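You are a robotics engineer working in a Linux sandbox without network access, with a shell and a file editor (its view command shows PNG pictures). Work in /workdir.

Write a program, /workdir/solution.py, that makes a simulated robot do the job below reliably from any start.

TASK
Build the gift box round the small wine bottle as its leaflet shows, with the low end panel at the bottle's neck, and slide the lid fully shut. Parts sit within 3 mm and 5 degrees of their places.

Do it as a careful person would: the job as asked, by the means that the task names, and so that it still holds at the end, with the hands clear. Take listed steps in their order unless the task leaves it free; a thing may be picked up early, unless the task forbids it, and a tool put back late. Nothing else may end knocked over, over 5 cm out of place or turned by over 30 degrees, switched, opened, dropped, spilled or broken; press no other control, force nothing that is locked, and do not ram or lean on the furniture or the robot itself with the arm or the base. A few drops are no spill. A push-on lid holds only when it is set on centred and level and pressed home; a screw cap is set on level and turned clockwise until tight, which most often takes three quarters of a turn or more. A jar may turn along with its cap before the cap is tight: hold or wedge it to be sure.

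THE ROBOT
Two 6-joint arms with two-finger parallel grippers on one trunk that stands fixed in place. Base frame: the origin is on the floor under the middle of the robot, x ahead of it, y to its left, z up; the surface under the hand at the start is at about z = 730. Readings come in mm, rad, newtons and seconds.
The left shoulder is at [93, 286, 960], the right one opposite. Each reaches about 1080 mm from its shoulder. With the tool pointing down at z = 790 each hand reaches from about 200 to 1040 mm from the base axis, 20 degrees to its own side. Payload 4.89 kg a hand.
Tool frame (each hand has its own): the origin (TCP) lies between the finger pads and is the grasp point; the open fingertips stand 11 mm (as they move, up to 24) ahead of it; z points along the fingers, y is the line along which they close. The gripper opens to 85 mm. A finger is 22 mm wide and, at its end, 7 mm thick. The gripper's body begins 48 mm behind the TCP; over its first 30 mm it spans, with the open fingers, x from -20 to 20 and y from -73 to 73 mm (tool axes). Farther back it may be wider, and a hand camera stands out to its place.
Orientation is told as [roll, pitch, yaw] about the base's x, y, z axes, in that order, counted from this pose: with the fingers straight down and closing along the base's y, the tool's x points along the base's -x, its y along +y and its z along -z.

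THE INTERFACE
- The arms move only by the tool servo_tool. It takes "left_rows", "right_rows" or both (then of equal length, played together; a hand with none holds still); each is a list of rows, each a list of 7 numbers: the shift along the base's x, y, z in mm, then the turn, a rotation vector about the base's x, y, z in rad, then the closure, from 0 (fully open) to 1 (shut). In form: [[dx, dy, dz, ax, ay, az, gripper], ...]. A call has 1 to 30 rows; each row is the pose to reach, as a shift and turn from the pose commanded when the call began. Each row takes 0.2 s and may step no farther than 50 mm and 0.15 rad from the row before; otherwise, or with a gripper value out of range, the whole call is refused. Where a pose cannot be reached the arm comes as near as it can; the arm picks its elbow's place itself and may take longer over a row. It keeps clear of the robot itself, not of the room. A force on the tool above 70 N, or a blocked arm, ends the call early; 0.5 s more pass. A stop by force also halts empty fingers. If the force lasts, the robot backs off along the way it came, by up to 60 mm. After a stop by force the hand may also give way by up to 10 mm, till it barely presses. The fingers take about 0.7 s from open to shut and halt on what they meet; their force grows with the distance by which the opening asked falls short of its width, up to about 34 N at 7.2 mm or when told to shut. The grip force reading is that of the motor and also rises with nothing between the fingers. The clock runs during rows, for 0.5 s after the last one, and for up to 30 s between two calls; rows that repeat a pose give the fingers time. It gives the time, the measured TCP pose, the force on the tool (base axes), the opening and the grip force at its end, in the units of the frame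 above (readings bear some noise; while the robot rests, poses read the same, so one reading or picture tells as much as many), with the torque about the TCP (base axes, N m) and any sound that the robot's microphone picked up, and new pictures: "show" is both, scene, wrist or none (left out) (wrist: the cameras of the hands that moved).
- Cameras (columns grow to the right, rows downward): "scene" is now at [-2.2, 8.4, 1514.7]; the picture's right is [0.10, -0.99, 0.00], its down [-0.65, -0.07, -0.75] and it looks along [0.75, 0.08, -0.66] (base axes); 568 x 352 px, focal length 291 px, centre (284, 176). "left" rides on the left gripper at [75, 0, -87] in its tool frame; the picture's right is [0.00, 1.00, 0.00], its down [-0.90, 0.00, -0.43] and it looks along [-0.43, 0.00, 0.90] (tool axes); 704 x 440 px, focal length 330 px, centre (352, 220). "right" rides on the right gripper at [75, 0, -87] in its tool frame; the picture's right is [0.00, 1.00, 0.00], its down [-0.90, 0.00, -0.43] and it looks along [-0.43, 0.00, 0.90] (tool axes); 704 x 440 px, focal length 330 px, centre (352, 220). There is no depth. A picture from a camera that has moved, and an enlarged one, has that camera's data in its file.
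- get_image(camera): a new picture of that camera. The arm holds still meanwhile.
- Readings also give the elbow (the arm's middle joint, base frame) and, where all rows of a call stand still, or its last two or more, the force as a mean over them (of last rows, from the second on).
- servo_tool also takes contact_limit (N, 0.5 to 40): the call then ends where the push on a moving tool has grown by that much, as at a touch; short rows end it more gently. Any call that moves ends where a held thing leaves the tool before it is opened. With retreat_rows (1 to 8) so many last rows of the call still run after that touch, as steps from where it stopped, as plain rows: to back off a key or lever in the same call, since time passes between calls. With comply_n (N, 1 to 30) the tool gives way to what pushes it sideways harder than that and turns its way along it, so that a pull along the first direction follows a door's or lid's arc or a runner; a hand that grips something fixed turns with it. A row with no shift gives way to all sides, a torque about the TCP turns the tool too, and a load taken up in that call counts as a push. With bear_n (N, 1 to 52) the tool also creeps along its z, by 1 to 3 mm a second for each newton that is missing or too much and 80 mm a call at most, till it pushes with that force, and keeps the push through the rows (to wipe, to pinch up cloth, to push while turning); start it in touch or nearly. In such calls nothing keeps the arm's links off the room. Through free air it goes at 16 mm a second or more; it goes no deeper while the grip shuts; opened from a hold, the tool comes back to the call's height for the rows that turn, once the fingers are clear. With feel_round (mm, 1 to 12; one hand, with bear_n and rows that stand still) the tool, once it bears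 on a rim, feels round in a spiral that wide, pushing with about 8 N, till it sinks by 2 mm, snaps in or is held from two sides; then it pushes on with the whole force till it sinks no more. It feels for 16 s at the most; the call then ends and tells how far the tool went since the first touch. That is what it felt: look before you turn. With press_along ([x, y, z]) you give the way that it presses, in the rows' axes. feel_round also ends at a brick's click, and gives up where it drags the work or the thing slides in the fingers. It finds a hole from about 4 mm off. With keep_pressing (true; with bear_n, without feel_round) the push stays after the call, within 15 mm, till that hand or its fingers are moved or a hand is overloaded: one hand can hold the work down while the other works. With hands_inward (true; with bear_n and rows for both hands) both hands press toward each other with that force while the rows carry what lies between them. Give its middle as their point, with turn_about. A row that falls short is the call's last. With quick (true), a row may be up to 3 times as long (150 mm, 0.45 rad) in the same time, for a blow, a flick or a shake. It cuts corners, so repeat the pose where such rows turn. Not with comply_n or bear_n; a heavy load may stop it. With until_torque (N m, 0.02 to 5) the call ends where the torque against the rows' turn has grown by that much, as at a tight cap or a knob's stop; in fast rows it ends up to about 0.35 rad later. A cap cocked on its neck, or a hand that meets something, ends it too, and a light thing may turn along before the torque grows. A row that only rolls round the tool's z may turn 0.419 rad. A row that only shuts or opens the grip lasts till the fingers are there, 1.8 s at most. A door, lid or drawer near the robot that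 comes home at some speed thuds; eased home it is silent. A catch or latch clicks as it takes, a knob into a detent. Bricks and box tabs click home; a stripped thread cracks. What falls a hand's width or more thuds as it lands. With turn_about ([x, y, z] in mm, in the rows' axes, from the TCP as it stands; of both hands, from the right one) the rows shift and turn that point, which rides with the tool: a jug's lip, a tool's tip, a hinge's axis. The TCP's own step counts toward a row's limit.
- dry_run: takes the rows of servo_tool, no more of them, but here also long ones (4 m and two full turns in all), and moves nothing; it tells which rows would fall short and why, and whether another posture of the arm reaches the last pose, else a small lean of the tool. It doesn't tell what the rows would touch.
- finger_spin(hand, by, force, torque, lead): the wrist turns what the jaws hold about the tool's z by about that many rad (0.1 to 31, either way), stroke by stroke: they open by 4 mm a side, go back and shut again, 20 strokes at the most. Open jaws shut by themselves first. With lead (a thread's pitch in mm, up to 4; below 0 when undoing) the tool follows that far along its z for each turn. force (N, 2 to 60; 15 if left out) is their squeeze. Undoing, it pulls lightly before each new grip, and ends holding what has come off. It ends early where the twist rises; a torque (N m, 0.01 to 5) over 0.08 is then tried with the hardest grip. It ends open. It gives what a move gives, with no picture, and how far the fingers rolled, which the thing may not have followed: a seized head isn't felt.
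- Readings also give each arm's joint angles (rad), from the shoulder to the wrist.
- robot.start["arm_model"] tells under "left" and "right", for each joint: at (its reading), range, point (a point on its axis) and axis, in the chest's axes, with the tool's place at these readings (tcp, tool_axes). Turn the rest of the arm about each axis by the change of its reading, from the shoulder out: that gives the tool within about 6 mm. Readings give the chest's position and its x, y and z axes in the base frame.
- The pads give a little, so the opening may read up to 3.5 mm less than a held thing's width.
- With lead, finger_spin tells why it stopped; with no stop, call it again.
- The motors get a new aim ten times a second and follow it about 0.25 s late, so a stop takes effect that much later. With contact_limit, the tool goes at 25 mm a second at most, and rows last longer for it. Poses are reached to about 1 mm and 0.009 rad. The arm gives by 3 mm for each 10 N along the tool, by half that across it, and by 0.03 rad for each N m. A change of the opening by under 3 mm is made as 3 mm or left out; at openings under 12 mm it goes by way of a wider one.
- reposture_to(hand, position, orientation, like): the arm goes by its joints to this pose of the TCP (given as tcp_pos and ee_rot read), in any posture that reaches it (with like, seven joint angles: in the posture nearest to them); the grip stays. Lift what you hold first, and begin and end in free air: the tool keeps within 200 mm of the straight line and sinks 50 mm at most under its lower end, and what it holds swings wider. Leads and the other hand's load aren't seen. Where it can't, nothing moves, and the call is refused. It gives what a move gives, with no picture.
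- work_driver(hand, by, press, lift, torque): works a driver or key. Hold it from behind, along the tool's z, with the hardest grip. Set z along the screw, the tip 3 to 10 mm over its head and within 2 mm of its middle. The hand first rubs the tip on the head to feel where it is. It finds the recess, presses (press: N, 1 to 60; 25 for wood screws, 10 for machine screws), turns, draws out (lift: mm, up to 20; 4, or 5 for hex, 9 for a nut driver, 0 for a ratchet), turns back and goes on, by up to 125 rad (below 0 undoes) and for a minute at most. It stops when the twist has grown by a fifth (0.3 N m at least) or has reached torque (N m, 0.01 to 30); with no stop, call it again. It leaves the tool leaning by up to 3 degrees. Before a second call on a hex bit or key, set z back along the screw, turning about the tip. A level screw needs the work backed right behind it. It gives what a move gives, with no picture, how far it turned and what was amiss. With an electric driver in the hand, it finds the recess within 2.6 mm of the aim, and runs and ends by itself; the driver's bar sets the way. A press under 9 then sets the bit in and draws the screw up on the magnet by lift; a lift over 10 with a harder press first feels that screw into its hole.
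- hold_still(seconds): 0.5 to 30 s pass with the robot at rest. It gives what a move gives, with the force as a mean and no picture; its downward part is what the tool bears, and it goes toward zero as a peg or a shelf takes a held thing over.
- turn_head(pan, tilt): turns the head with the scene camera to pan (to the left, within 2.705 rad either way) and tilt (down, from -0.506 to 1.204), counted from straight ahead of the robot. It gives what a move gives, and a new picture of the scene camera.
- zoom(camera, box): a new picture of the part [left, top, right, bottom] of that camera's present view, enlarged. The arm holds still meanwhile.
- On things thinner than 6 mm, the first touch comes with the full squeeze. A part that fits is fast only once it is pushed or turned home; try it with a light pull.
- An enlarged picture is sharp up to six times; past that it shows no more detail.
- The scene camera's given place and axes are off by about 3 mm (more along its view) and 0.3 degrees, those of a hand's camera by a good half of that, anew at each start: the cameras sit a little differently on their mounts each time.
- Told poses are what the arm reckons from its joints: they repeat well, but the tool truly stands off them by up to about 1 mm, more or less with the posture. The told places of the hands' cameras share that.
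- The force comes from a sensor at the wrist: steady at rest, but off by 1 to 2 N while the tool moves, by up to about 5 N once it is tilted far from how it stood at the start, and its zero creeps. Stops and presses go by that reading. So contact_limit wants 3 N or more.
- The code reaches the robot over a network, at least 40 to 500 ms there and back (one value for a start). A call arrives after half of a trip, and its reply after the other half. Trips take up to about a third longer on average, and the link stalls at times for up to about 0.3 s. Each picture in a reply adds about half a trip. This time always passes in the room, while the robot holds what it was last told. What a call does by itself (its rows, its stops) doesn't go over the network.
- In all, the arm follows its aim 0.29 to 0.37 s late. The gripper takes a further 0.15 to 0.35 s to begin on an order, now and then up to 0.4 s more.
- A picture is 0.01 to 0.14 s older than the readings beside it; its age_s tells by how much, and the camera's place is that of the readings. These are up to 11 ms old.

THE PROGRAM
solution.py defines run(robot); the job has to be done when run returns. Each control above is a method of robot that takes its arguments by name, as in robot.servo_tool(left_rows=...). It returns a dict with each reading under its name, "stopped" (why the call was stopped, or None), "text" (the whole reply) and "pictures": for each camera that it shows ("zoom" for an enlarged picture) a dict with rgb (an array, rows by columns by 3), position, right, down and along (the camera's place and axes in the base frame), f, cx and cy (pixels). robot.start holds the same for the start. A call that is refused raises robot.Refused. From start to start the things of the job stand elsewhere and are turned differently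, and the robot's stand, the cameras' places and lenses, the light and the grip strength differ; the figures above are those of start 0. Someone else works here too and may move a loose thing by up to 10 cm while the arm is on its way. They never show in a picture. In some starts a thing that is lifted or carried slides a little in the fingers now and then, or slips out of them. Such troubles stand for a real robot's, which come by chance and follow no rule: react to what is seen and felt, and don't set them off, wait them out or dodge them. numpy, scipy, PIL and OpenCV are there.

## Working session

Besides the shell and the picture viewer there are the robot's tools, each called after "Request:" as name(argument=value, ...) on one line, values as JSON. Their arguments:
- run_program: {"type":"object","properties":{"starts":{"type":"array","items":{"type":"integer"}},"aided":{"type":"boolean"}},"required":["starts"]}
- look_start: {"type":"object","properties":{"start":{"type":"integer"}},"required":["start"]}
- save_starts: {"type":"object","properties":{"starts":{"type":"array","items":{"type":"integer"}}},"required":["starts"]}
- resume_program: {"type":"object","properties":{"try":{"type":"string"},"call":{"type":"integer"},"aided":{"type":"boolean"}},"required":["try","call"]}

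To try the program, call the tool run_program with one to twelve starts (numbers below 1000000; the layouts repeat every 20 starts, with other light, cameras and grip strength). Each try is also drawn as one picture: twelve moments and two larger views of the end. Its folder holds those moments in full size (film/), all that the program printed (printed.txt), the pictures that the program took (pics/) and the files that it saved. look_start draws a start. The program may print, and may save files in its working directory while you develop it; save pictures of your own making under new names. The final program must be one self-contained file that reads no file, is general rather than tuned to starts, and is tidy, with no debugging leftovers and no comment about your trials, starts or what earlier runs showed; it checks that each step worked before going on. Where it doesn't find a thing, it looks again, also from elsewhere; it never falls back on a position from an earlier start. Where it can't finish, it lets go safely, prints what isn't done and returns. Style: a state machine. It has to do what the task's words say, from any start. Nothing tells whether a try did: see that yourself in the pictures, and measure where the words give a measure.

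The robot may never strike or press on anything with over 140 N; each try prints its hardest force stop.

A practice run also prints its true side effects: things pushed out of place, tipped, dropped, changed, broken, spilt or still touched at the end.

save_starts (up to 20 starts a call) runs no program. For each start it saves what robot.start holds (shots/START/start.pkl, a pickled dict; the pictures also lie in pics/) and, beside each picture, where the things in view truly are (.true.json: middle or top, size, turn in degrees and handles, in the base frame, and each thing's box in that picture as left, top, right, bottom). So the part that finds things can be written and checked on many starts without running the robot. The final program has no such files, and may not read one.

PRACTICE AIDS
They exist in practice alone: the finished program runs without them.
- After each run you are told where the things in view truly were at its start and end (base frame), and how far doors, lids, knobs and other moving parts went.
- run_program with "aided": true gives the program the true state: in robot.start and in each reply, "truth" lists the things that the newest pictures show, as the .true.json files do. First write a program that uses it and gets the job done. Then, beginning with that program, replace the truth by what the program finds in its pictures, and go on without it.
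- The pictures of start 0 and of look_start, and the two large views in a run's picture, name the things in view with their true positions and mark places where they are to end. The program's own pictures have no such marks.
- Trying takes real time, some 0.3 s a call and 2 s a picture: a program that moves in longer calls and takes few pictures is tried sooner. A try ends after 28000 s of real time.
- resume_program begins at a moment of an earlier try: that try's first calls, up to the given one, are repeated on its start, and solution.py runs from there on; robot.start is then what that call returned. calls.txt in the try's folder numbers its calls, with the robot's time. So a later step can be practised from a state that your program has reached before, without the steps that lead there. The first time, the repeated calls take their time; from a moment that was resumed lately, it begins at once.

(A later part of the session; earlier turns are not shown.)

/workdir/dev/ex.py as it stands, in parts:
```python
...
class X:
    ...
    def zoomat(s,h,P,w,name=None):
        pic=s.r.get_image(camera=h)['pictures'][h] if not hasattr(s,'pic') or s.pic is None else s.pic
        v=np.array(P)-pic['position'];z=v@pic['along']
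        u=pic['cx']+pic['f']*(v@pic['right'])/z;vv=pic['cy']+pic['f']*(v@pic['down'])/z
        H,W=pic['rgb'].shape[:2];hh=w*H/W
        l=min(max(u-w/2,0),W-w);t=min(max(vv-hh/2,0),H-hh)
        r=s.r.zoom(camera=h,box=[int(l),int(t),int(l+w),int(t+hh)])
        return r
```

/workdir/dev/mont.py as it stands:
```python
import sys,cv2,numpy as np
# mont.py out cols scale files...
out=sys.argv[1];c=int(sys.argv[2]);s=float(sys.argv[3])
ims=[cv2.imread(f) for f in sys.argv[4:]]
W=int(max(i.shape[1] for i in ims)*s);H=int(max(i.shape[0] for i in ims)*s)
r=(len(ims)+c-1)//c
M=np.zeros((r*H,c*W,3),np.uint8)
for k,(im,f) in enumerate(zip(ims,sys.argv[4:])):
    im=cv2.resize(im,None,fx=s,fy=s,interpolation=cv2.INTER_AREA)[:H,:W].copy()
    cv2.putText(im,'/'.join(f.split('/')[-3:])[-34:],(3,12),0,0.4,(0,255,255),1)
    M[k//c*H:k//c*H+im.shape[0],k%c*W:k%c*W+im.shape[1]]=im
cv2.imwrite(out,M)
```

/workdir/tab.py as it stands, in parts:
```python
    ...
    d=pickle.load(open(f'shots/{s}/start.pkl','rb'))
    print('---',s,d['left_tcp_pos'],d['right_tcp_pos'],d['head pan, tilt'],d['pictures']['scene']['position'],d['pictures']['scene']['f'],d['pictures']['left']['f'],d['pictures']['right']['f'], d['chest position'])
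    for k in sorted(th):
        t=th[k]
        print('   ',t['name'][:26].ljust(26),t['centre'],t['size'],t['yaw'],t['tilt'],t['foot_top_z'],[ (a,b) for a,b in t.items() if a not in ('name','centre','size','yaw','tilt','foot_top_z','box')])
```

```bash
cd /workdir/runs/006_start1; grep -E "^(left|right)" printed.txt; ls pics | grep png; python3 ../../dev/mont.py /tmp/a.png 2 1 floor.png mort.png slot1.png slot2.png ptop.png held.png heldside.png heldside2.png
```

```text
left [ 500.  520. 1050.] [500.3, 519.9, 1049.8] [0.0, 0.0, 0.0] [0.1, -0.8, -0.3] 85.3 None
right [715. 120. 900.] [714.8, 120.4, 899.7] [0.0, 0.2, 0.002] [-0.2, 0.1, 0.0] 85.3 None
right [683.  12. 800.] [683.2, 12.3, 800.3] [0.003, 0.001, 0.002] [0.4, 0.2, 0.6] 85.3 None
right [735.  55. 800.] [734.4, 55.0, 799.6] [0.002, 0.003, 0.002] [-0.1, 0.1, 0.6] 85.3 None
right [735. 175. 800.] [735.0, 175.4, 800.4] [0.002, 0.001, 0.002] [0.1, -0.1, 0.3] 85.3 None
right [605. -95. 900.] [604.8, -94.9, 899.8] [0.003, 0.001, 0.002] [-0.2, 0.1, 0.2] 85.3 None
right [605. -95. 860.] [605.2, -94.9, 859.9] [0.0, 0.297, 0.002] [-0.1, 0.0, 0.3] 85.3 None
right [605. -95. 860.] [604.9, -94.8, 860.4] [0.002, 0.0, 0.004] [0.3, 0.4, 0.0] 85.3 None
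right [605. -95. 860.] [604.8, -94.8, 860.4] [0.002, 0.0, 0.004] [0.3, 0.4, 0.2] 37.9 None
right [605. -95. 822.] [605.0, -94.8, 822.0] [0.002, 0.0, 0.004] [0.3, 0.1, 0.7] 37.9 None
right [605. -95. 822.] [605.0, -94.8, 822.1] [0.002, 0.0, 0.002] [0.3, 0.0, 0.9] 18.1 None
right [605. -95. 822.] [605.0, -94.8, 822.1] [0.002, 0.0, 0.002] [0.2, -0.2, 1.0] 18.1 None
right [605. -95. 920.] [604.8, -95.0, 920.1] [0.002, 0.0, 0.002] [-0.1, 0.2, -0.2] 18.1 None
right [683.  12. 900.] [683.4, 12.0, 899.4] [0.002, 0.0, 0.004] [0.1, -0.2, 0.1] 18.1 None
right [ 683.   12. 1000.] [683.2, 11.9, 1000.0] [0.002, 0.0, 0.002] [0.1, 0.0, 0.2] 18.1 None
left [ 600.  300. 1000.] [599.9, 300.0, 1000.3] [0.004, 0.002, -1.572] [0.2, 0.1, -0.2] 85.3 None
left [683. 150. 960.] [682.9, 150.2, 959.7] [-0.002, -1.1, -1.571] [2.9, 0.4, -0.5] 85.3 None
000_left.png
000_right.png
000_scene.png
002_right.png
004_zoom.png
005_right.png
006_zoom.png
007_right.png
008_zoom.png
009_right.png
011_zoom.png
013_right.png
015_zoom.png
021_right.png
024_right.png
025_zoom.png
029_left.png
030_zoom.png
031_zoom.png
```

View /tmp/a.png

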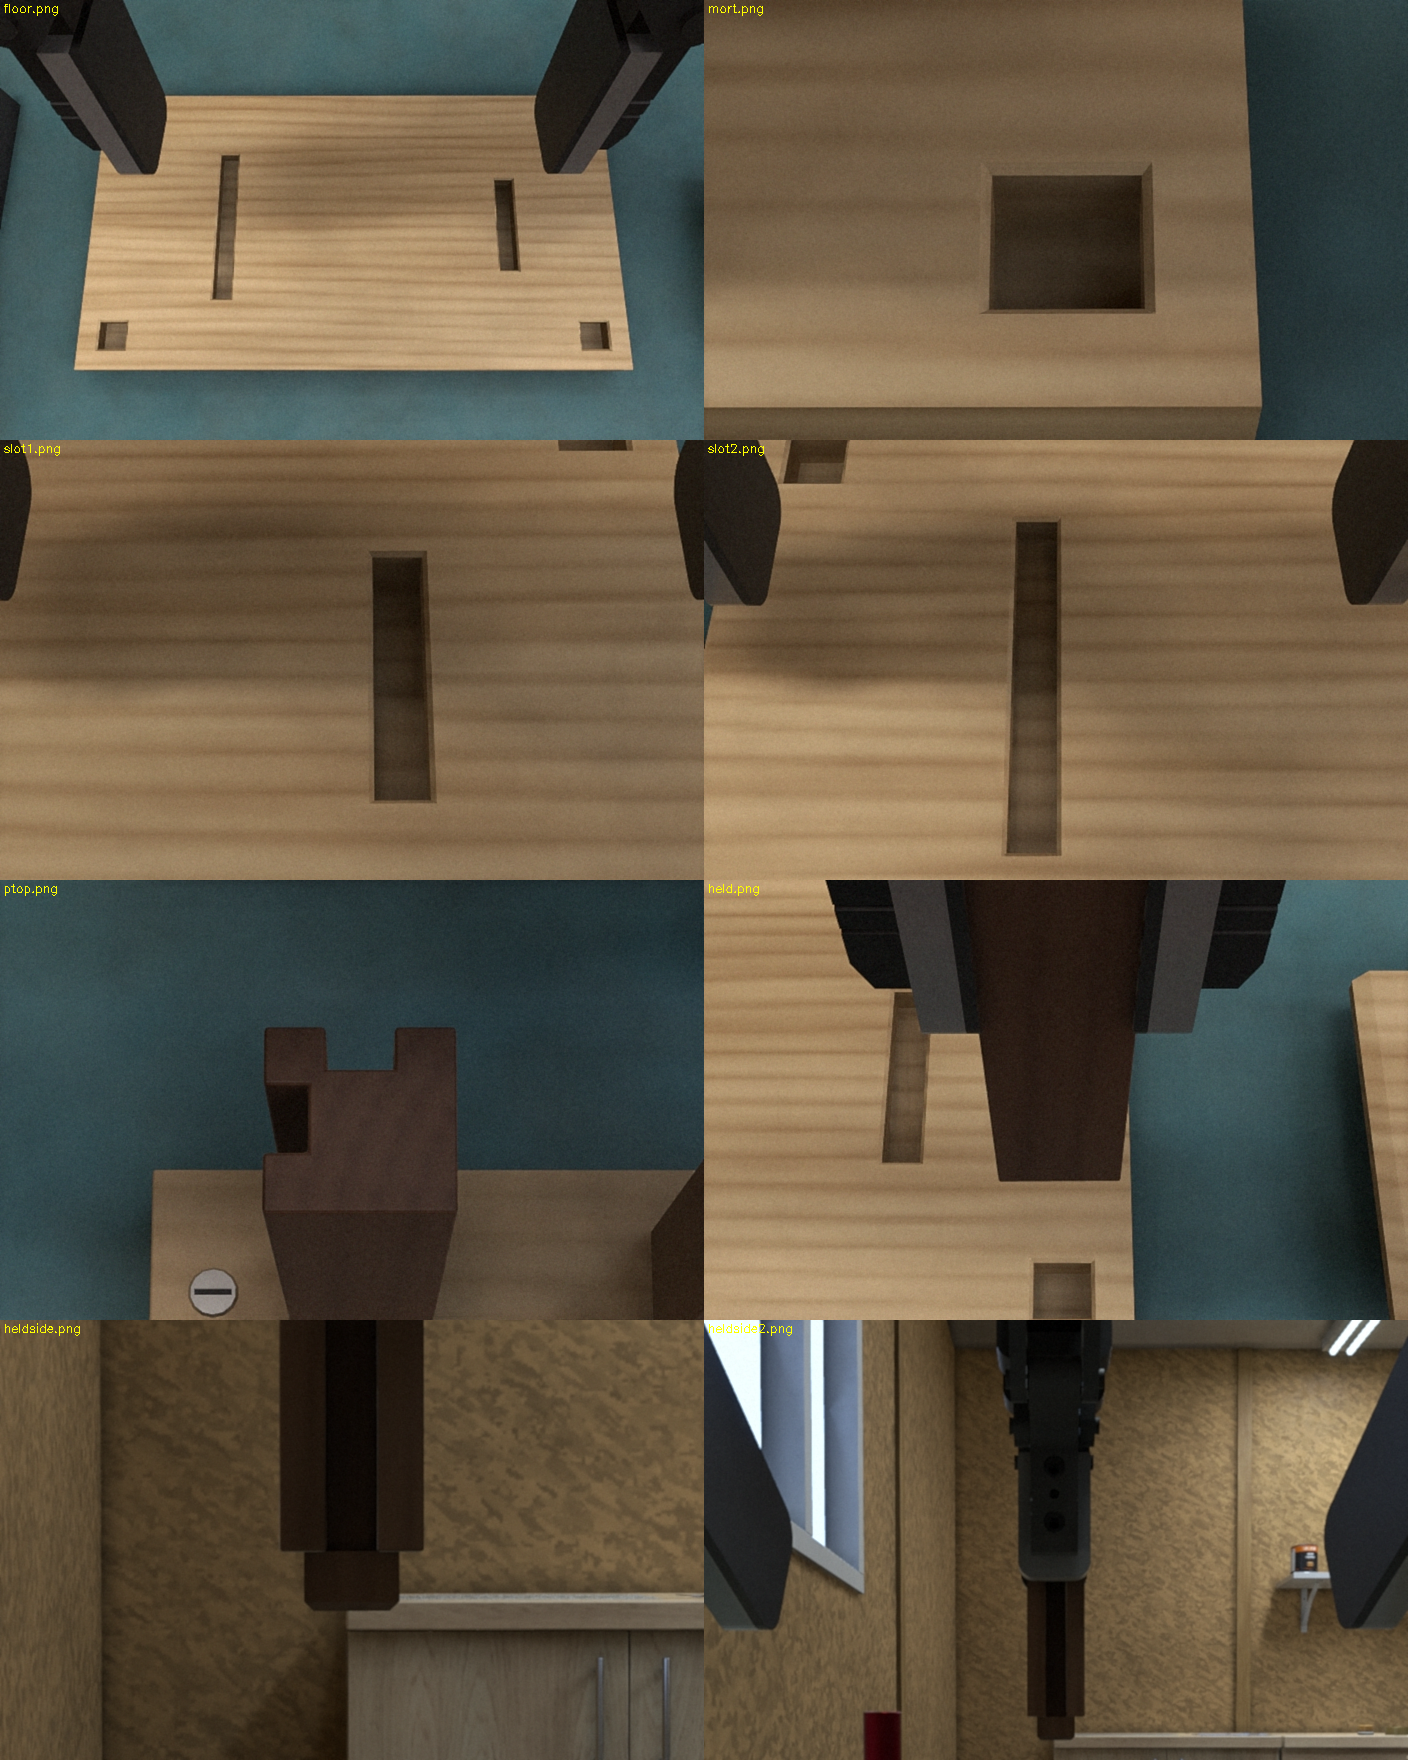

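```bash
cd /workdir; cat > dev/geo.py <<'E'
import json,cv2,numpy as np
def load(f):
    p=json.load(open(f.replace('.png','.json')))
    for k in ('position','right','down','along'): p[k]=np.array(p[k],float)
    p['rgb']=cv2.imread(f)[:,:,::-1].copy()
    return p
def ray(p,u,v): return p['along']+p['right']*(u-p['cx'])/p['f']+p['down']*(v-p['cy'])/p['f']
def bp(p,u,v,val,ax=2):
    d=ray(p,u,v);return p['position']+d*(val-p['position'][ax])/d[ax]
def bpr(p,u,v,val,ax=2):  # from 180-rotated picture
    H,W=p['rgb'].shape[:2]; return bp(p,W-u,H-v,val,ax)
def proj(p,P):
    v=np.asarray(P,float)-p['position'];z=v@p['along']
    return np.stack([p['cx']+p['f']*(v@p['right'])/z,p['cy']+p['f']*(v@p['down'])/z],-1)
E
python3 - <<'E'
import sys; sys.path.insert(0,'dev')
from geo import *
np.set_printoptions(precision=2,suppress=True)
d='runs/006_start1/pics/'
o=np.array([735,120,0])
p=load(d+'004_zoom.png')
for n,uv in dict(c1=(75,369.5),c2=(633,370),m1a=(97,350),m1b=(128,321),m2a=(611,350),m2b=(579,321),s1a=(222,155),s1b=(233,300),s2a=(494,179),s2b=(521,271)).items(): print(n,bpr(p,*uv,756)-o)
p=load(d+'006_zoom.png')
for n,uv in dict(corner=(1262-704,407),oa=(981-704,164),ob=(1156-704,313)).items(): print(n,bpr(p,*uv,756)-o)
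for n,uv in dict(ia=(993-704,175),ib=(1144-704,309)).items(): print(n,bpr(p,*uv,755)-o)
p=load(d+'008_zoom.png')
for n,uv in dict(oa=(368,551-440),ob=(436,803-440),oc=(427,551-440)).items(): print(n,bpr(p,*uv,756)-o)
for n,uv in dict(ia=(373,557-440),ib=(431,800-440)).items(): print(n,bpr(p,*uv,755)-o)
p=load(d+'011_zoom.png')
for n,uv in dict(oa=(1013-704,518-440),ob=(1062-704,856-440),oc=(1002-704,856-440)).items(): print(n,bpr(p,*uv,756)-o)
p=load(d+'015_zoom.png')
for n,uv in dict(a=(265,1028-880),b=(457,1211-880),g1=(326,1070-880),g2=(395,1070-880),g3=(310,1085-880),g4=(310,1153-880)).items(): print(n,bpr(p,*uv,832)-[605,-95,0])
for n,uv in dict(r1=(153,1170-880)).items(): print(n,bpr(p,*uv,756)-o)
# leaflet plan
H=cv2.getPerspectiveTransform(np.float32([(90.5,89),(629,89),(646,393),(96,393)]),np.float32([(123,67),(-123,67),(-123,-67),(123,-67)]))
for n,uv in dict(post_out=(103.5,102),post_in=(144,142),side_a=(134,116),side_b=(587,128),rail=(145,152),rail2=(579,152),lidend=(620,144),lidend2=(628,337),h1=(586,181),h2=(626,300),tall_a=(117,134),tall_b=(135,347),lidfront=(137,240),low_a=(593,134),low_b=(617,347)).items():
    print(n,cv2.perspectiveTransform(np.float32([[uv]]),H)[0,0])
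E
```

```text
c1 [-67.76 118.81 756.  ]
c2 [ -67.74 -122.54  756.  ]
m1a [-59.43 110.24 756.  ]
m1b [-46.78  97.98 756.  ]
m2a [ -59.21 -113.98  756.  ]
m2b [ -46.57 -101.26  756.  ]
s1a [ 32.29  61.06 756.  ]
s1b [-37.37  52.13 756.  ]
s2a [ 20.28 -67.79 756.  ]
s2b [-24.01 -77.27 756.  ]
corner [ -68.28 -123.56  756.  ]
oa [ -47.22 -102.21  756.  ]
ob [ -60.44 -115.81  756.  ]
ia [ -47.64 -103.13  755.  ]
ib [ -59.59 -114.95  755.  ]
oa [ 20.34 -68.   756.  ]
ob [-24.26 -77.67 756.  ]
oc [ 20.34 -77.75 756.  ]
ia [ 19.86 -68.84 755.  ]
ib [-23.4  -77.04 755.  ]
oa [ 32.51  63.46 756.  ]
ob [-36.74  53.74 756.  ]
oc [-36.75  63.55 756.  ]
a [  6.58   7.71 832.  ]
b [-10.42  -9.56 832.  ]
g1 [  2.63   2.17 832.  ]
g2 [  2.65  -4.06 832.  ]
g3 [  1.22   3.6  832.  ]
g4 [ -5.12   3.55 832.  ]
r1 [-114.29 -186.88  756.  ]
post_out [117.17  61.15]
post_in [99.09 43.23]
side_a [103.39  54.87]
side_b [-102.87   49.49]
rail [98.73 38.76]
rail2 [-98.66  38.76]
lidend [-117.5    42.33]
lidend2 [-116.32  -42.74]
h1 [-101.15   25.85]
h2 [-116.34  -26.61]
tall_a [111.3  46.8]
tall_b [105.13 -47.08]
lidfront [103.22  -0.27]
low_a [-105.46   46.8 ]
low_b [-111.14  -47.08]
```

```bash
cd /workdir; cat > dev/ex.py <<'E'
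import numpy as np, os, pickle
from scipy.spatial.transform import Rotation as Rot
import cv2
np.set_printoptions(precision=1,suppress=True,linewidth=200)
def Y(deg,tilt=0): return Rot.from_euler('xyz',[0,np.radians(tilt),np.radians(deg)])
class X:
    def __init__(s,robot):
        s.r=robot;st=robot.start;s.last=st
        s.cmd={h:[np.array(st[h+'_tcp_pos']),Rot.from_euler('xyz',st[h+'_ee_rot'])] for h in ('left','right')}
        s.g={h:(0 if st[h+'_opening']>80 else 1) for h in ('left','right')}; s.log=[]
    def go(s,h,p,R=None,w=None,show='none',step=45,hold=1,tag='',**k):
        if w is not None: s.g[h]=float(np.clip(1-w/85,0,1))
        p=np.array(p,float);R=s.cmd[h][1] if R is None else R
        d=p-s.cmd[h][0];rv=(R*s.cmd[h][1].inv()).as_rotvec()
        n=int(max(np.linalg.norm(d)/step,np.linalg.norm(rv)/0.145))+1
        rows=[[*(d*k/n),*(rv*k/n),s.g[h]] for k in range(1,n+1)]
        rows+=[rows[-1]]*hold
        r=s.r.servo_tool(**{h+'_rows':[[float(x) for x in r] for r in rows]},show=show,**k)
        s.cmd[h]=[p,R];s.last=r
        if r['stopped'] or 'bear_n' in k: s.cmd[h][0]=np.array(r[h+'_tcp_pos'])
        extra=[l for l in r['text'].split('\n') if not any(l.startswith(a) for a in ('t:','left_','right_','chest','head pan','left joints','right joints'))]
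        if tag or r['stopped'] or extra: print(tag,r['t'],h,p,r[h+'_tcp_pos'],r[h+'_ee_rot'],r[h+'_ft_force'],r[h+'_wrist_torque'],r[h+'_opening'],r['stopped'],extra)
        return r
    def rel(s,h,d,**k): return s.go(h,s.cmd[h][0]+np.array(d),**k)
    def truth(s,name,near):
        c=[t for t in s.last.get('truth',[]) if name in t['name']]
        if not c: return None
        return min(c,key=lambda t:np.linalg.norm(np.array(t['centre'])-near))
    def zoomat(s,h,P,w):
        pic=s.pic
        v=np.array(P)-pic['position'];z=v@pic['along']
        u=pic['cx']+pic['f']*(v@pic['right'])/z;vv=pic['cy']+pic['f']*(v@pic['down'])/z
        H,W=pic['rgb'].shape[:2];hh=w*H/W
        l=min(max(u-w/2,0),W-w);t=min(max(vv-hh/2,0),H-hh)
        return s.r.zoom(camera=h,box=[int(l),int(t),int(l+w),int(t+hh)])
E
cat > solution.py <<'E'
import sys; sys.path.insert(0,'/workdir/dev')
from ex import *
def run(robot):
    x=X(robot)
    T={t['name']:t for t in robot.start['truth']}
    O=np.array(T['small sliding lid']['centre'])+[20,286,0];O[2]=0
    def rep(h,name,tag):
        x.last=robot.get_image(camera=h) | {h+'_tcp_pos':x.last[h+'_tcp_pos']}
        p=np.array(x.last[h+'_tcp_pos']);t=x.truth(name,p)
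        if t: print('  ',tag,name,'K',np.array(t['centre'])-O,'inhand',np.array(t['centre'])-p,t['yaw'],t['tilt'],t['foot_top_z'])
    def place(h,name,src,ys,dst,yd,w,zc,app):
        src=O+src;dst=O+dst
        x.go(h,[*src[:2],zc],ys,w=w); x.go(h,src+[0,0,30]);x.go(h,src,step=20); x.go(h,src,w=0,tag='grip')
        x.go(h,src+[0,0,25],step=12);x.go(h,[*src[:2],zc])
        if abs((yd*ys.inv()).magnitude()-np.pi)<0.1: x.go(h,[*((src+dst)/2)[:2],zc],Y(0))
        x.go(h,[*dst[:2],zc],yd); x.go(h,dst+[0,0,app],tag='above'); rep(h,name,'above')
        x.go(h,dst+[0,0,-5],step=6,contact_limit=10,tag='insert')
        x.rel(h,[0,0,0],bear_n=20,hold=4,tag='press')
        x.rel(h,[0,0,0],w=w,tag='open')
        x.go(h,[*dst[:2],zc]); rep(h,name,'after')
    x.go('left',[500,520,1050])
    A=np.array
    place('right','post',A([-130,-365,808]),Y(90),A([52,108,808]),Y(90),40,920,12)
    place('right','post',A([-130,-315,808]),Y(-90),A([52,-108,808]),Y(90),40,920,12)
    place('right','post',A([-130,-265,808]),Y(90),A([-52,108,808]),Y(90),40,920,12)
    place('right','post',A([-130,-215,808]),Y(90),A([-52,-108,808]),Y(90),40,920,12)
    x.go('right',[500,-400,1050],Y(0))
    place('left','neck',A([-115,236,782]),Y(0),A([0,-72,783]),Y(90),25,900,12)
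    t=T['bottle foot cradle']; c=A(t['centre'])-O; yaw=(t['yaw']-90+90)%180-90
    place('left','foot',c+[0,0,9],Y(yaw),A([0,60,748+22.5]),Y(90),25,900,12)
    x.go('left',[500,520,1050],Y(0))
E
```

```text
(no output)
```

Request:
run_program(starts=[1], aided=true)

```text
start 1: the program ran to its end; ended at 153 s after 88 calls; force stops 3, the hardest at 75 N; side effects: none; picture: runs/007_start1/film.png
truly, at the start (base frame, mm): grooved walnut corner post middle [605.0, -95.0, 790.0], turned 0.0 degrees; grooved walnut corner post middle [605.0, -145.0, 790.0], turned -90.0 degrees; grooved walnut corner post middle [605.0, -195.0, 790.0], turned -90.0 degrees; grooved walnut corner post middle [605.0, -245.0, 790.0], turned -180.0 degrees; railed side panel middle [736.0, 420.0, 785.0], turned -90.0 degrees; railed side panel middle [791.0, 420.0, 785.0], turned -90.0 degrees; tall end panel middle [675.0, 356.0, 785.0], turned -90.0 degrees; low end panel middle [675.0, 484.0, 779.0], turned -90.0 degrees; bottle neck cradle middle [620.0, 356.0, 766.0], turned -90.0 degrees; bottle foot cradle middle [548.0, 511.0, 744.0], turned 97.0 degrees; small wine bottle middle [808.0, -300.0, 840.0], turned 78.0 degrees; small sliding lid middle [715.0, -166.0, 769.0], turned -90.0 degrees; teal kit board middle [720.0, 120.0, 748.0], turned -90.0 degrees; gift box leaflet middle [989.0, 345.0, 863.0], turned -90.0 degrees; mortised gift box floor middle [735.0, 120.0, 749.0], turned -90.0 degrees; ice pail leaflet middle [989.0, -105.0, 863.0], turned -90.0 degrees
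truly, at the end (base frame, mm): grooved walnut corner post middle [683.0, 12.0, 790.0], turned 0.0 degrees; grooved walnut corner post middle [683.0, 228.0, 790.0], turned -90.0 degrees; grooved walnut corner post middle [591.0, -222.0, 765.0], turned 179.0 degrees; grooved walnut corner post middle [757.0, 153.0, 798.0], turned -179.0 degrees; railed side panel middle [736.0, 420.0, 785.0], turned -90.0 degrees; railed side panel middle [791.0, 420.0, 785.0], turned -90.0 degrees; tall end panel middle [675.0, 356.0, 785.0], turned -90.0 degrees; low end panel middle [675.0, 484.0, 779.0], turned -90.0 degrees; bottle neck cradle middle [620.0, 355.0, 766.0], turned -90.0 degrees; bottle foot cradle middle [549.0, 515.0, 744.0], turned 97.0 degrees; small wine bottle middle [808.0, -300.0, 840.0], turned 78.0 degrees; small sliding lid middle [715.0, -166.0, 769.0], turned -90.0 degrees
 now the measured one']
grip 134.2 left [548. 511. 753.] [549.4, 514.0, 769.5] [0.092, -0.015, 0.133] [-0.3, -2.2, 5.2] [-0.03, -0.03, 0.03] 3.6 stopped in row 2 (left hand): the force on the tool passed its limit at 70 N (the readings are from after the stop); the commanded pose is now the measured one ['stops so far: 3, the hardest at 75 N', 'stopped in row 2 (left hand): the force on the tool passed its limit at 70 N (the readings are from after the stop); the commanded pose is now the measured one']
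 135.5 left [548. 511. 778.] [548.0, 511.7, 776.3] [0.089, -0.017, 0.133] [-0.4, 0.2, -0.1] [-0.02, -0.04, 0.01] 0.0 None ['stops so far: 3, the hardest at 75 N']
 137.1 left [548. 511. 900.] [548.3, 511.9, 898.6] [0.089, -0.017, 0.133] [-0.1, -0.2, -0.3] [0.04, -0.01, 0.01] 0.0 None ['stops so far: 3, the hardest at 75 N']
 140.2 left [735. 180. 900.] [734.9, 180.4, 898.7] [0.092, -0.016, 1.585] [0.0, -0.4, 0.1] [0.05, 0.0, -0.01] 0.0 None ['stops so far: 3, the hardest at 75 N']
above 141.8 left [735.  180.  782.5] [735.0, 180.3, 781.4] [0.091, -0.016, 1.585] [0.1, -0.3, 0.2] [0.05, 0.0, -0.01] 0.0 None ['stops so far: 3, the hardest at 75 N']
   above foot K [-186.  395.  744.] inhand [-186.   334.7  -37.4] 97.0 0 [730.0, 757.0]
insert 143.5 left [735.  180.  765.5] [735.1, 180.1, 780.2] [0.092, -0.016, 1.585] [-0.1, -0.5, 1.0] [0.06, 0.04, 0.01] 0.0 stopped in row 3 (left hand): the force on the tool changed by as much as was asked; the commanded pose now lies on the row's line, as far along as the tool got ['stops so far: 3, the hardest at 75 N', "stopped in row 3 (left hand): the force on the tool changed by as much as was asked; the commanded pose now lies on the row's line, as far along as the tool got"]
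press 145.3 left [735.1 180.1 780.2] [735.0, 180.2, 779.9] [0.086, -0.011, 1.585] [-3.4, -0.6, 20.4] [-0.08, 0.08, -0.01] 0.0 None ['stops so far: 3, the hardest at 75 N']
open 147.4 left [735.  180.2 779.9] [735.3, 180.2, 780.3] [0.087, -0.007, 1.583] [-0.8, -0.7, 1.9] [-0.01, 0.05, -0.03] 25.2 None ['stops so far: 3, the hardest at 75 N']
 149.0 left [735. 180. 900.] [734.4, 180.2, 890.5] [0.087, -0.016, 1.583] [0.1, -0.5, -0.7] [0.08, 0.02, -0.04] 24.8 None ['stops so far: 3, the hardest at 75 N']
   after foot K [-186.  395.  744.] inhand [-185.4  334.8 -146.5] 97.0 0 [730.0, 757.0]
 152.5 left [ 500.  520. 1050.] [498.3, 520.4, 1040.2] [0.089, -0.014, 0.012] [0.0, -0.5, 0.2] [0.08, -0.01, 0.0] 24.8 None ['stops so far: 3, the hardest at 75 N']
```

```bash
cd /workdir/runs/007_start1; sed -e "s/\['stops so far.*//" printed.txt | grep -v "None $" | cut -c1-260 | head -40; head -12 printed.txt | cut -c1-400
```

```text
grip 10.2 right [ 605. -245.  808.] [604.6, -245.2, 807.9] [0.005, -0.002, 1.569] [0.1, -0.1, 0.7] [0.02, 0.01, 0.0] 18.1 None []
 16.4 right [787. 228. 920.] [757.5, 152.7, 919.0] [0.0, -0.002, 1.569] [0.1, 0.0, -0.1] [-0.01, 0.02, -0.01] 18.1 None ['right hand out of reach, approached as far as the arm can: row 11 (row 11: joint 3 at its end (1 is at the shoulder); short by 39.0 mm and
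above 18.1 right [787. 228. 820.] [757.1, 152.4, 819.6] [0.0, -0.002, 1.569] [0.1, 0.1, 0.3] [-0.02, 0.01, 0.0] 18.1 None []
   above post K [ 23.  33. 802.] inhand [  0.9   0.6 -17.6] 180.0 0 [761.0, 844.0]
insert 19.9 right [787. 228. 803.] [757.4, 152.6, 815.2] [0.0, -0.002, 1.569] [-0.2, 0.1, 1.6] [-0.05, -0.02, 0.0] 18.1 stopped in row 4 (right hand): the force on the tool changed by as much as was asked; the commanded pose now lies on the row's line, as far 
press 21.7 right [757.4 152.6 815.2] [757.5, 152.8, 815.1] [-0.001, -0.002, 1.569] [-2.7, -1.8, 19.5] [-0.14, 0.11, 0.0] 18.1 None []
open 24.4 right [757.5 152.8 815.1] [757.6, 152.9, 815.2] [0.0, -0.002, 1.569] [-0.3, 0.1, 0.5] [-0.02, -0.04, -0.01] 40.0 None []
 25.6 right [787. 228. 920.] [764.3, 171.6, 833.2] [-0.003, -0.003, 1.569] [-0.2, 0.0, 0.4] [-0.01, -0.02, -0.01] 40.0 None ['right hand out of reach, approached as far as the arm can: row 1 (row 1: joint 3 at its end (1 is at the shoulder); short by 9.0 mm an
   after post K [ 23.  33. 798.] inhand [ -6.3 -18.6 -35.2] 180.0 0 [756.0, 839.0]
 32.8 right [ 605. -195.  838.] [586.1, -251.9, 766.2] [0.01, -0.003, -1.574] [0.2, -1.5, 5.2] [-0.06, 0.06, -0.03] 44.4 stopped in row 3 (right hand): the force on the tool passed its limit at 70 N (the readings are from after the stop); the commanded pose is
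   above post K [ 23.  33. 798.] inhand [-29. 141. -21.] 180.0 0 [756.0, 839.0]
   after post K [ 23.  33. 798.] inhand [ -28.   140.6 -115. ] 180.0 0 [756.0, 839.0]
   above post K [-52. 108. 802.] inhand [  0.6  -0.1 -11. ] -90.0 1 [760.0, 844.0]
insert 72.6 right [683. 228. 803.] [682.7, 227.9, 800.8] [0.012, -0.002, 1.567] [0.5, 0.2, 1.0] [-0.03, 0.02, 0.0] 18.1 stopped in row 4 (right hand): the force on the tool changed by as much as was asked; the commanded pose now lies on the row's line, as far 
   after post K [-52. 108. 790.] inhand [   0.2    0.3 -119. ] -90.0 0 [748.0, 832.0]
   above post K [ -52. -108.  802.] inhand [ 0.5  0.1 -6.7] 0.0 1 [760.0, 844.0]
insert 94.3 right [683.  12. 803.] [682.9, 12.1, 797.0] [0.014, -0.002, 1.566] [0.1, -0.1, 1.4] [0.0, 0.01, 0.0] 18.1 stopped in row 4 (right hand): the force on the tool changed by as much as was asked; the commanded pose now lies on the row's line, as far al
   after post K [ -52. -108.  790.] inhand [   0.3    0.  -120.6] 0.0 0 [748.0, 832.0]
grip 110.7 left [620. 356. 782.] [624.5, 364.8, 808.4] [0.049, -0.009, 0.009] [-1.6, 2.2, 5.5] [0.08, 0.03, 0.0] 0.0 stopped in row 1 (left hand): the held thing left the tool; the commanded pose is now the measured one 
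   above neck K [-115.  235.  766.] inhand [-115.1  307.2  -27.2] -90.0 0 [747.0, 784.0]
   after neck K [-115.  235.  766.] inhand [-115.   307.1 -124.3] -90.0 0 [747.0, 784.0]
 133.0 left [548. 511. 753.] [549.8, 514.4, 774.1] [0.084, -0.016, 0.131] [-1.4, -2.6, 7.5] [0.13, 0.07, 0.05] 22.8 stopped in row 3 (left hand): the force on the tool passed its limit at 75 N (the readings are from after the stop); the commanded pose is now t
grip 134.2 left [548. 511. 753.] [549.4, 514.0, 769.5] [0.092, -0.015, 0.133] [-0.3, -2.2, 5.2] [-0.03, -0.03, 0.03] 3.6 stopped in row 2 (left hand): the force on the tool passed its limit at 70 N (the readings are from after the stop); the commanded pose is 
   above foot K [-186.  395.  744.] inhand [-186.   334.7  -37.4] 97.0 0 [730.0, 757.0]
insert 143.5 left [735.  180.  765.5] [735.1, 180.1, 780.2] [0.092, -0.016, 1.585] [-0.1, -0.5, 1.0] [0.06, 0.04, 0.01] 0.0 stopped in row 3 (left hand): the force on the tool changed by as much as was asked; the commanded pose now lies on the row's line, as f
   after foot K [-186.  395.  744.] inhand [-185.4  334.8 -146.5] 97.0 0 [730.0, 757.0]
grip 10.2 right [ 605. -245.  808.] [604.6, -245.2, 807.9] [0.005, -0.002, 1.569] [0.1, -0.1, 0.7] [0.02, 0.01, 0.0] 18.1 None []
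 16.4 right [787. 228. 920.] [757.5, 152.7, 919.0] [0.0, -0.002, 1.569] [0.1, 0.0, -0.1] [-0.01, 0.02, -0.01] 18.1 None ['right hand out of reach, approached as far as the arm can: row 11 (row 11: joint 3 at its end (1 is at the shoulder); short by 39.0 mm and 0.0 rad)']
above 18.1 right [787. 228. 820.] [757.1, 152.4, 819.6] [0.0, -0.002, 1.569] [0.1, 0.1, 0.3] [-0.02, 0.01, 0.0] 18.1 None []
   above post K [ 23.  33. 802.] inhand [  0.9   0.6 -17.6] 180.0 0 [761.0, 844.0]
insert 19.9 right [787. 228. 803.] [757.4, 152.6, 815.2] [0.0, -0.002, 1.569] [-0.2, 0.1, 1.6] [-0.05, -0.02, 0.0] 18.1 stopped in row 4 (right hand): the force on the tool changed by as much as was asked; the commanded pose now lies on the row's line, as far along as the tool got ["stopped in row 4 (right hand): the force on the tool changed by as much as was asked; the commanded pose now lies on
press 21.7 right [757.4 152.6 815.2] [757.5, 152.8, 815.1] [-0.001, -0.002, 1.569] [-2.7, -1.8, 19.5] [-0.14, 0.11, 0.0] 18.1 None []
open 24.4 right [757.5 152.8 815.1] [757.6, 152.9, 815.2] [0.0, -0.002, 1.569] [-0.3, 0.1, 0.5] [-0.02, -0.04, -0.01] 40.0 None []
 25.6 right [787. 228. 920.] [764.3, 171.6, 833.2] [-0.003, -0.003, 1.569] [-0.2, 0.0, 0.4] [-0.01, -0.02, -0.01] 40.0 None ['right hand out of reach, approached as far as the arm can: row 1 (row 1: joint 3 at its end (1 is at the shoulder); short by 9.0 mm and 0.0 rad)']
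   after post K [ 23.  33. 798.] inhand [ -6.3 -18.6 -35.2] 180.0 0 [756.0, 839.0]
 32.8 right [ 605. -195.  838.] [586.1, -251.9, 766.2] [0.01, -0.003, -1.574] [0.2, -1.5, 5.2] [-0.06, 0.06, -0.03] 44.4 stopped in row 3 (right hand): the force on the tool passed its limit at 70 N (the readings are from after the stop); the commanded pose is now the measured one ['stops so far: 1, the hardest at 70 N', 'stopped in row 3 (right hand): the force on the tool passed its limit at 70 
 34.7 right [ 605. -195.  808.] [605.1, -195.1, 806.7] [0.014, -0.003, -1.574] [-0.1, -0.2, 0.2] [0.02, -0.01, 0.0] 40.5 None ['stops so far: 1, the hardest at 70 N']
grip 36.5 right [ 605. -195.  808.] [605.0, -195.0, 806.7] [0.014, -0.003, -1.574] [-0.1, -0.2, 0.2] [0.02, -0.04, -0.02] 0.0 None ['stops so far: 1, the hardest at 70 N']
```

```bash
cd /workdir; grep -E "^---|lid" tab.txt | awk '/^---/{s=$2} /lid/{print s,$4,$5}' | tr '\n' ';'; python3 - <<'E'
import pickle,cv2,numpy as np
ims=[]
for s in (2,5,7,11,13,18):
    d=pickle.load(open(f'shots/{s}/start.pkl','rb'));im=d['pictures']['scene']['rgb'][60:280,110:470,::-1]
    ims.append(cv2.resize(im,None,fx=1.3,fy=1.3,interpolation=cv2.INTER_CUBIC))
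cv2.imwrite('/tmp/a.png',np.vstack([np.hstack(ims[:3]),np.hstack(ims[3:])]))
E
```

```text
0 [815.0, -166.0,;1 [715.0, -166.0,;2 [665.0, -216.0,;3 [715.0, -166.0,;4 [765.0, -266.0,;5 [665.0, -266.0,;6 [765.0, -366.0,;7 [865.0, -216.0,;8 [765.0, -216.0,;9 [765.0, -266.0,;10 [865.0, -266.0,;11 [665.0, -216.0,;12 [815.0, -216.0,;13 [665.0, -316.0,;14 [765.0, -366.0,;15 [665.0, -316.0,;16 [715.0, -366.0,;17 [765.0, -316.0,;18 [765.0, -366.0,;19 [765.0, -316.0,;
```

View /tmp/a.png

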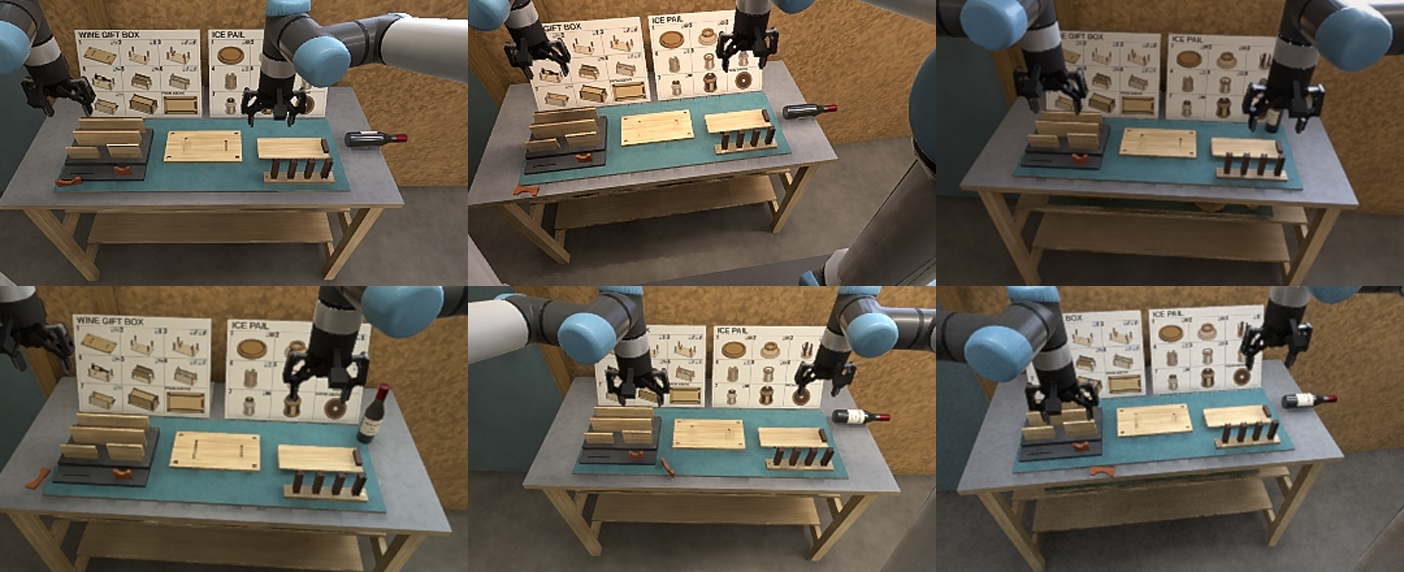

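```bash
cd /workdir; python3 - <<'E'
s=open('dev/ex.py').read()
s=s.replace("""        if r['stopped'] or 'bear_n' in k: s.cmd[h][0]=np.array(r[h+'_tcp_pos'])
""","""        if r['stopped'] or 'bear_n' in k or np.linalg.norm(r[h+'_tcp_pos']-p)>8: s.cmd[h][0]=np.array(r[h+'_tcp_pos'])
        if r['stopped'] and 'now the measured' in r['stopped']: s.cmd[h][1]=Rot.from_euler('xyz',r[h+'_ee_rot'])
""").replace("('t:','left_','right_','chest','head pan','left joints','right joints')","('t:','left_','right_','chest','head pan','left joints','right joints','stop')").replace("r['stopped'],extra)","(r['stopped'] or '')[25:70],extra)")
open('dev/ex.py','w').write(s)
s=open('solution.py').read()
s=s.replace("c+[0,0,9],Y(yaw),A([0,60,748+22.5])","c+[0,0,13],Y(yaw),A([0,60,748+26.5])")
s=s.replace("    x.go('left',[500,520,1050],Y(0))\n","""    x.go('left',[500,520,1050],Y(0))
    b=A(T['small wine bottle']['centre'])
    x.go('right',[b[0],b[1],950],Y(0),w=85,show='wrist')
    x.pic=x.go('right',[b[0]-30,b[1],900],Y(0,20),w=85,show='wrist')['pictures']['right']
    x.zoomat('right',b,400)
    x.go('right',[b[0],b[1]+25,900],Y(90),show='wrist')
    x.go('right',[b[0],b[1]+25,800]);x.go('right',[b[0],b[1]+25,762],step=20);x.rel('right',[0,0,0],w=0,tag='grip',hold=3)
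    x.go('right',[b[0],b[1]+25,900],step=30,tag='lifted',hold=3)
    x.go('right',O+[0,25,900]);rep('right','wine','above')
    x.go('right',O+[0,25,820],step=30);x.go('right',O+[0,25,780],contact_limit=6,step=8,tag='down');rep('right','wine','down')
    x.rel('right',[0,0,0],w=70,tag='open');x.go('right',O+[0,25,900]);rep('right','wine','after')
    x.go('right',[500,-400,1050],Y(0))
    place('left','railed',A([0.5,300,823]),Y(90),A([-47,0,832]),Y(90),36,930,80)
    place('left','railed',A([55.5,300,823]),Y(90),A([47,0,832]),Y(-90),36,930,80)
    place('left','tall',A([-60,236,813]),Y(90),A([0,108,822]),Y(0),30,930,80)
    place('left','low end',A([-60,364,811]),Y(90),A([0,-108,820]),Y(0),30,930,80)
    x.go('left',[500,520,1050],Y(0))
""").replace("x.go(h,dst+[0,0,-5],step=6,contact_limit=10,tag='insert')","x.go(h,dst+[0,0,-5],step=6,contact_limit=12,tag='insert')")
open('solution.py','w').write(s)
E
```

```text
(no output)
```

Request:
run_program(starts=[13], aided=true)

```text
start 13: the program ran to its end; ended at 280 s after 163 calls; force stops 2, the hardest at 77 N; side effects: none; picture: runs/008_start13/film.png
truly, at the start (base frame, mm): grooved walnut corner post middle [555.0, -245.0, 790.0], turned 0.0 degrees; grooved walnut corner post middle [555.0, -295.0, 790.0], turned -90.0 degrees; grooved walnut corner post middle [555.0, -345.0, 790.0], turned -90.0 degrees; grooved walnut corner post middle [555.0, -395.0, 790.0], turned -180.0 degrees; railed side panel middle [686.0, 270.0, 785.0], turned -90.0 degrees; railed side panel middle [741.0, 270.0, 785.0], turned -90.0 degrees; tall end panel middle [625.0, 206.0, 785.0], turned -90.0 degrees; low end panel middle [625.0, 334.0, 779.0], turned -90.0 degrees; bottle neck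 cradle middle [570.0, 206.0, 766.0], turned -90.0 degrees; bottle foot cradle middle [532.0, 102.0, 756.0], turned 36.0 degrees; small wine bottle middle [776.0, -595.0, 756.0], turned 179.0 degrees; small sliding lid middle [665.0, -316.0, 769.0], turned -90.0 degrees; teal kit board middle [670.0, -30.0, 748.0], turned -90.0 degrees; ice pail leaflet middle [939.0, -255.0, 863.0], turned -90.0 degrees; mortised gift box floor middle [685.0, -30.0, 749.0], turned -90.0 degrees; gift box leaflet middle [939.0, 195.0, 863.0], turned -90.0 degrees
truly, at the end (base frame, mm): grooved walnut corner post middle [633.0, -138.0, 790.0], turned 1.0 degrees; grooved walnut corner post middle [633.0, 78.0, 790.0], turned -90.0 degrees; grooved walnut corner post middle [737.0, -137.0, 790.0], turned 89.0 degrees; grooved walnut corner post middle [737.0, 78.0, 790.0], turned -180.0 degrees; railed side panel middle [638.0, -30.0, 794.0], turned -90.0 degrees; railed side panel middle [732.0, -30.0, 794.0], turned 90.0 degrees; tall end panel middle [685.0, 78.0, 794.0], turned -180.0 degrees; low end panel middle [685.0, -137.0, 826.0], turned -180.0 degrees; bottle neck cradle middle [570.0, 205.0, 766.0], turned -90.0 degrees; bottle foot cradle middle [533.0, 103.0, 756.0], turned 36.0 degrees; small wine bottle middle [685.0, -41.0, 781.0], turned 179.0 degrees; small sliding lid middle [665.0, -316.0, 769.0], turned -90.0 degrees
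0.5 270.  823. ] [740.2, 270.4, 822.9] [0.001, -0.004, 1.571] [-0.6, 0.2, 0.7] [-0.03, 0.0, 0.01] 16.0  []
above 215.1 left [732. -30. 912.] [731.8, -29.9, 911.7] [-0.002, -0.003, -1.573] [-0.3, 0.2, 0.8] [-0.02, -0.05, 0.0] 16.0  []
   above railed K [ 47.   0. 874.] inhand [  0.2  -0.1 -37.7] 90.0 0 [836.0, 912.0]
insert 219.5 left [732. -30. 827.] [732.4, -29.9, 832.0] [0.0, -0.003, -1.573] [-2.6, 2.0, 10.1] [-0.03, -0.05, 0.03] 16.0  []
press 221.3 left [732. -30. 827.] [732.5, -30.0, 831.9] [0.003, -0.005, -1.573] [-3.0, 3.0, 19.7] [0.01, 0.03, 0.02] 16.0  []
open 223.6 left [732.5 -30.  831.9] [732.4, -30.0, 832.0] [0.005, -0.005, -1.573] [-0.4, 0.7, 1.1] [-0.1, -0.06, 0.01] 35.9  []
   after railed K [ 47.   0. 794.] inhand [   0.8    0.  -126.5] 90.0 0 [756.0, 832.0]
grip 235.0 left [625. 206. 813.] [625.0, 205.7, 813.3] [-0.002, -0.009, 1.574] [-0.9, 0.3, 0.8] [-0.03, -0.13, 0.0] 7.4  []
above 242.2 left [685.  78. 902.] [685.1, 77.7, 901.5] [0.0, -0.005, 0.006] [0.0, 0.9, 0.5] [-0.11, -0.01, 0.0] 7.4  []
   above tall K [  0. 108. 873.] inhand [ -0.1   0.3 -28.5] -180.0 0 [835.0, 911.0]
insert 246.6 left [685.  78. 817.] [684.9, 77.9, 825.5] [-0.002, -0.005, 0.004] [-0.7, 0.0, 2.3] [-0.04, -0.04, 0.0] 7.4 and): the force on the tool changed by as muc []
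press 248.3 left [684.9  77.9 825.5] [685.2, 78.0, 825.3] [-0.009, -0.005, 0.003] [-4.4, 2.6, 19.5] [-0.22, 0.16, -0.02] 7.4  []
open 250.3 left [685.2  78.  825.3] [685.1, 78.3, 825.2] [-0.007, -0.003, 0.003] [0.1, 1.7, 0.5] [-0.03, 0.02, 0.01] 29.2  []
   after tall K [  0. 108. 794.] inhand [  -0.1    0.  -127. ] -180.0 0 [756.0, 832.0]
grip 259.4 left [625. 334. 811.] [624.9, 333.8, 810.7] [0.002, -0.003, 1.573] [0.2, 0.2, 0.8] [-0.02, 0.02, 0.01] 5.9  []
above 266.7 left [ 685. -138.  900.] [685.0, -138.1, 900.0] [-0.004, -0.007, 0.005] [-0.1, 0.2, 1.5] [-0.03, -0.01, 0.01] 5.9  []
   above low end K [   0. -108.  868.] inhand [  0.    0.1 -32. ] -180.0 0 [836.0, 900.0]
insert 270.2 left [ 685. -138.  815.] [685.5, -138.3, 846.4] [-0.004, -0.007, 0.004] [0.4, 1.0, 1.9] [-0.09, 0.02, -0.01] 5.9 and): the force on the tool changed by as muc []
press 271.9 left [ 685.5 -138.3  846.4] [685.4, -138.3, 845.9] [-0.005, -0.012, 0.003] [-0.6, 0.8, 18.9] [-0.06, 0.02, -0.01] 5.9  []
open 274.1 left [ 685.4 -138.3  845.9] [685.3, -138.3, 845.1] [-0.005, -0.011, 0.003] [-0.4, 0.6, 1.0] [-0.07, -0.07, 0.01] 30.0  []
   after low end K [   0. -107.  826.] inhand [  0.7   0.5 -93.4] -180.0 0 [795.0, 858.0]
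```

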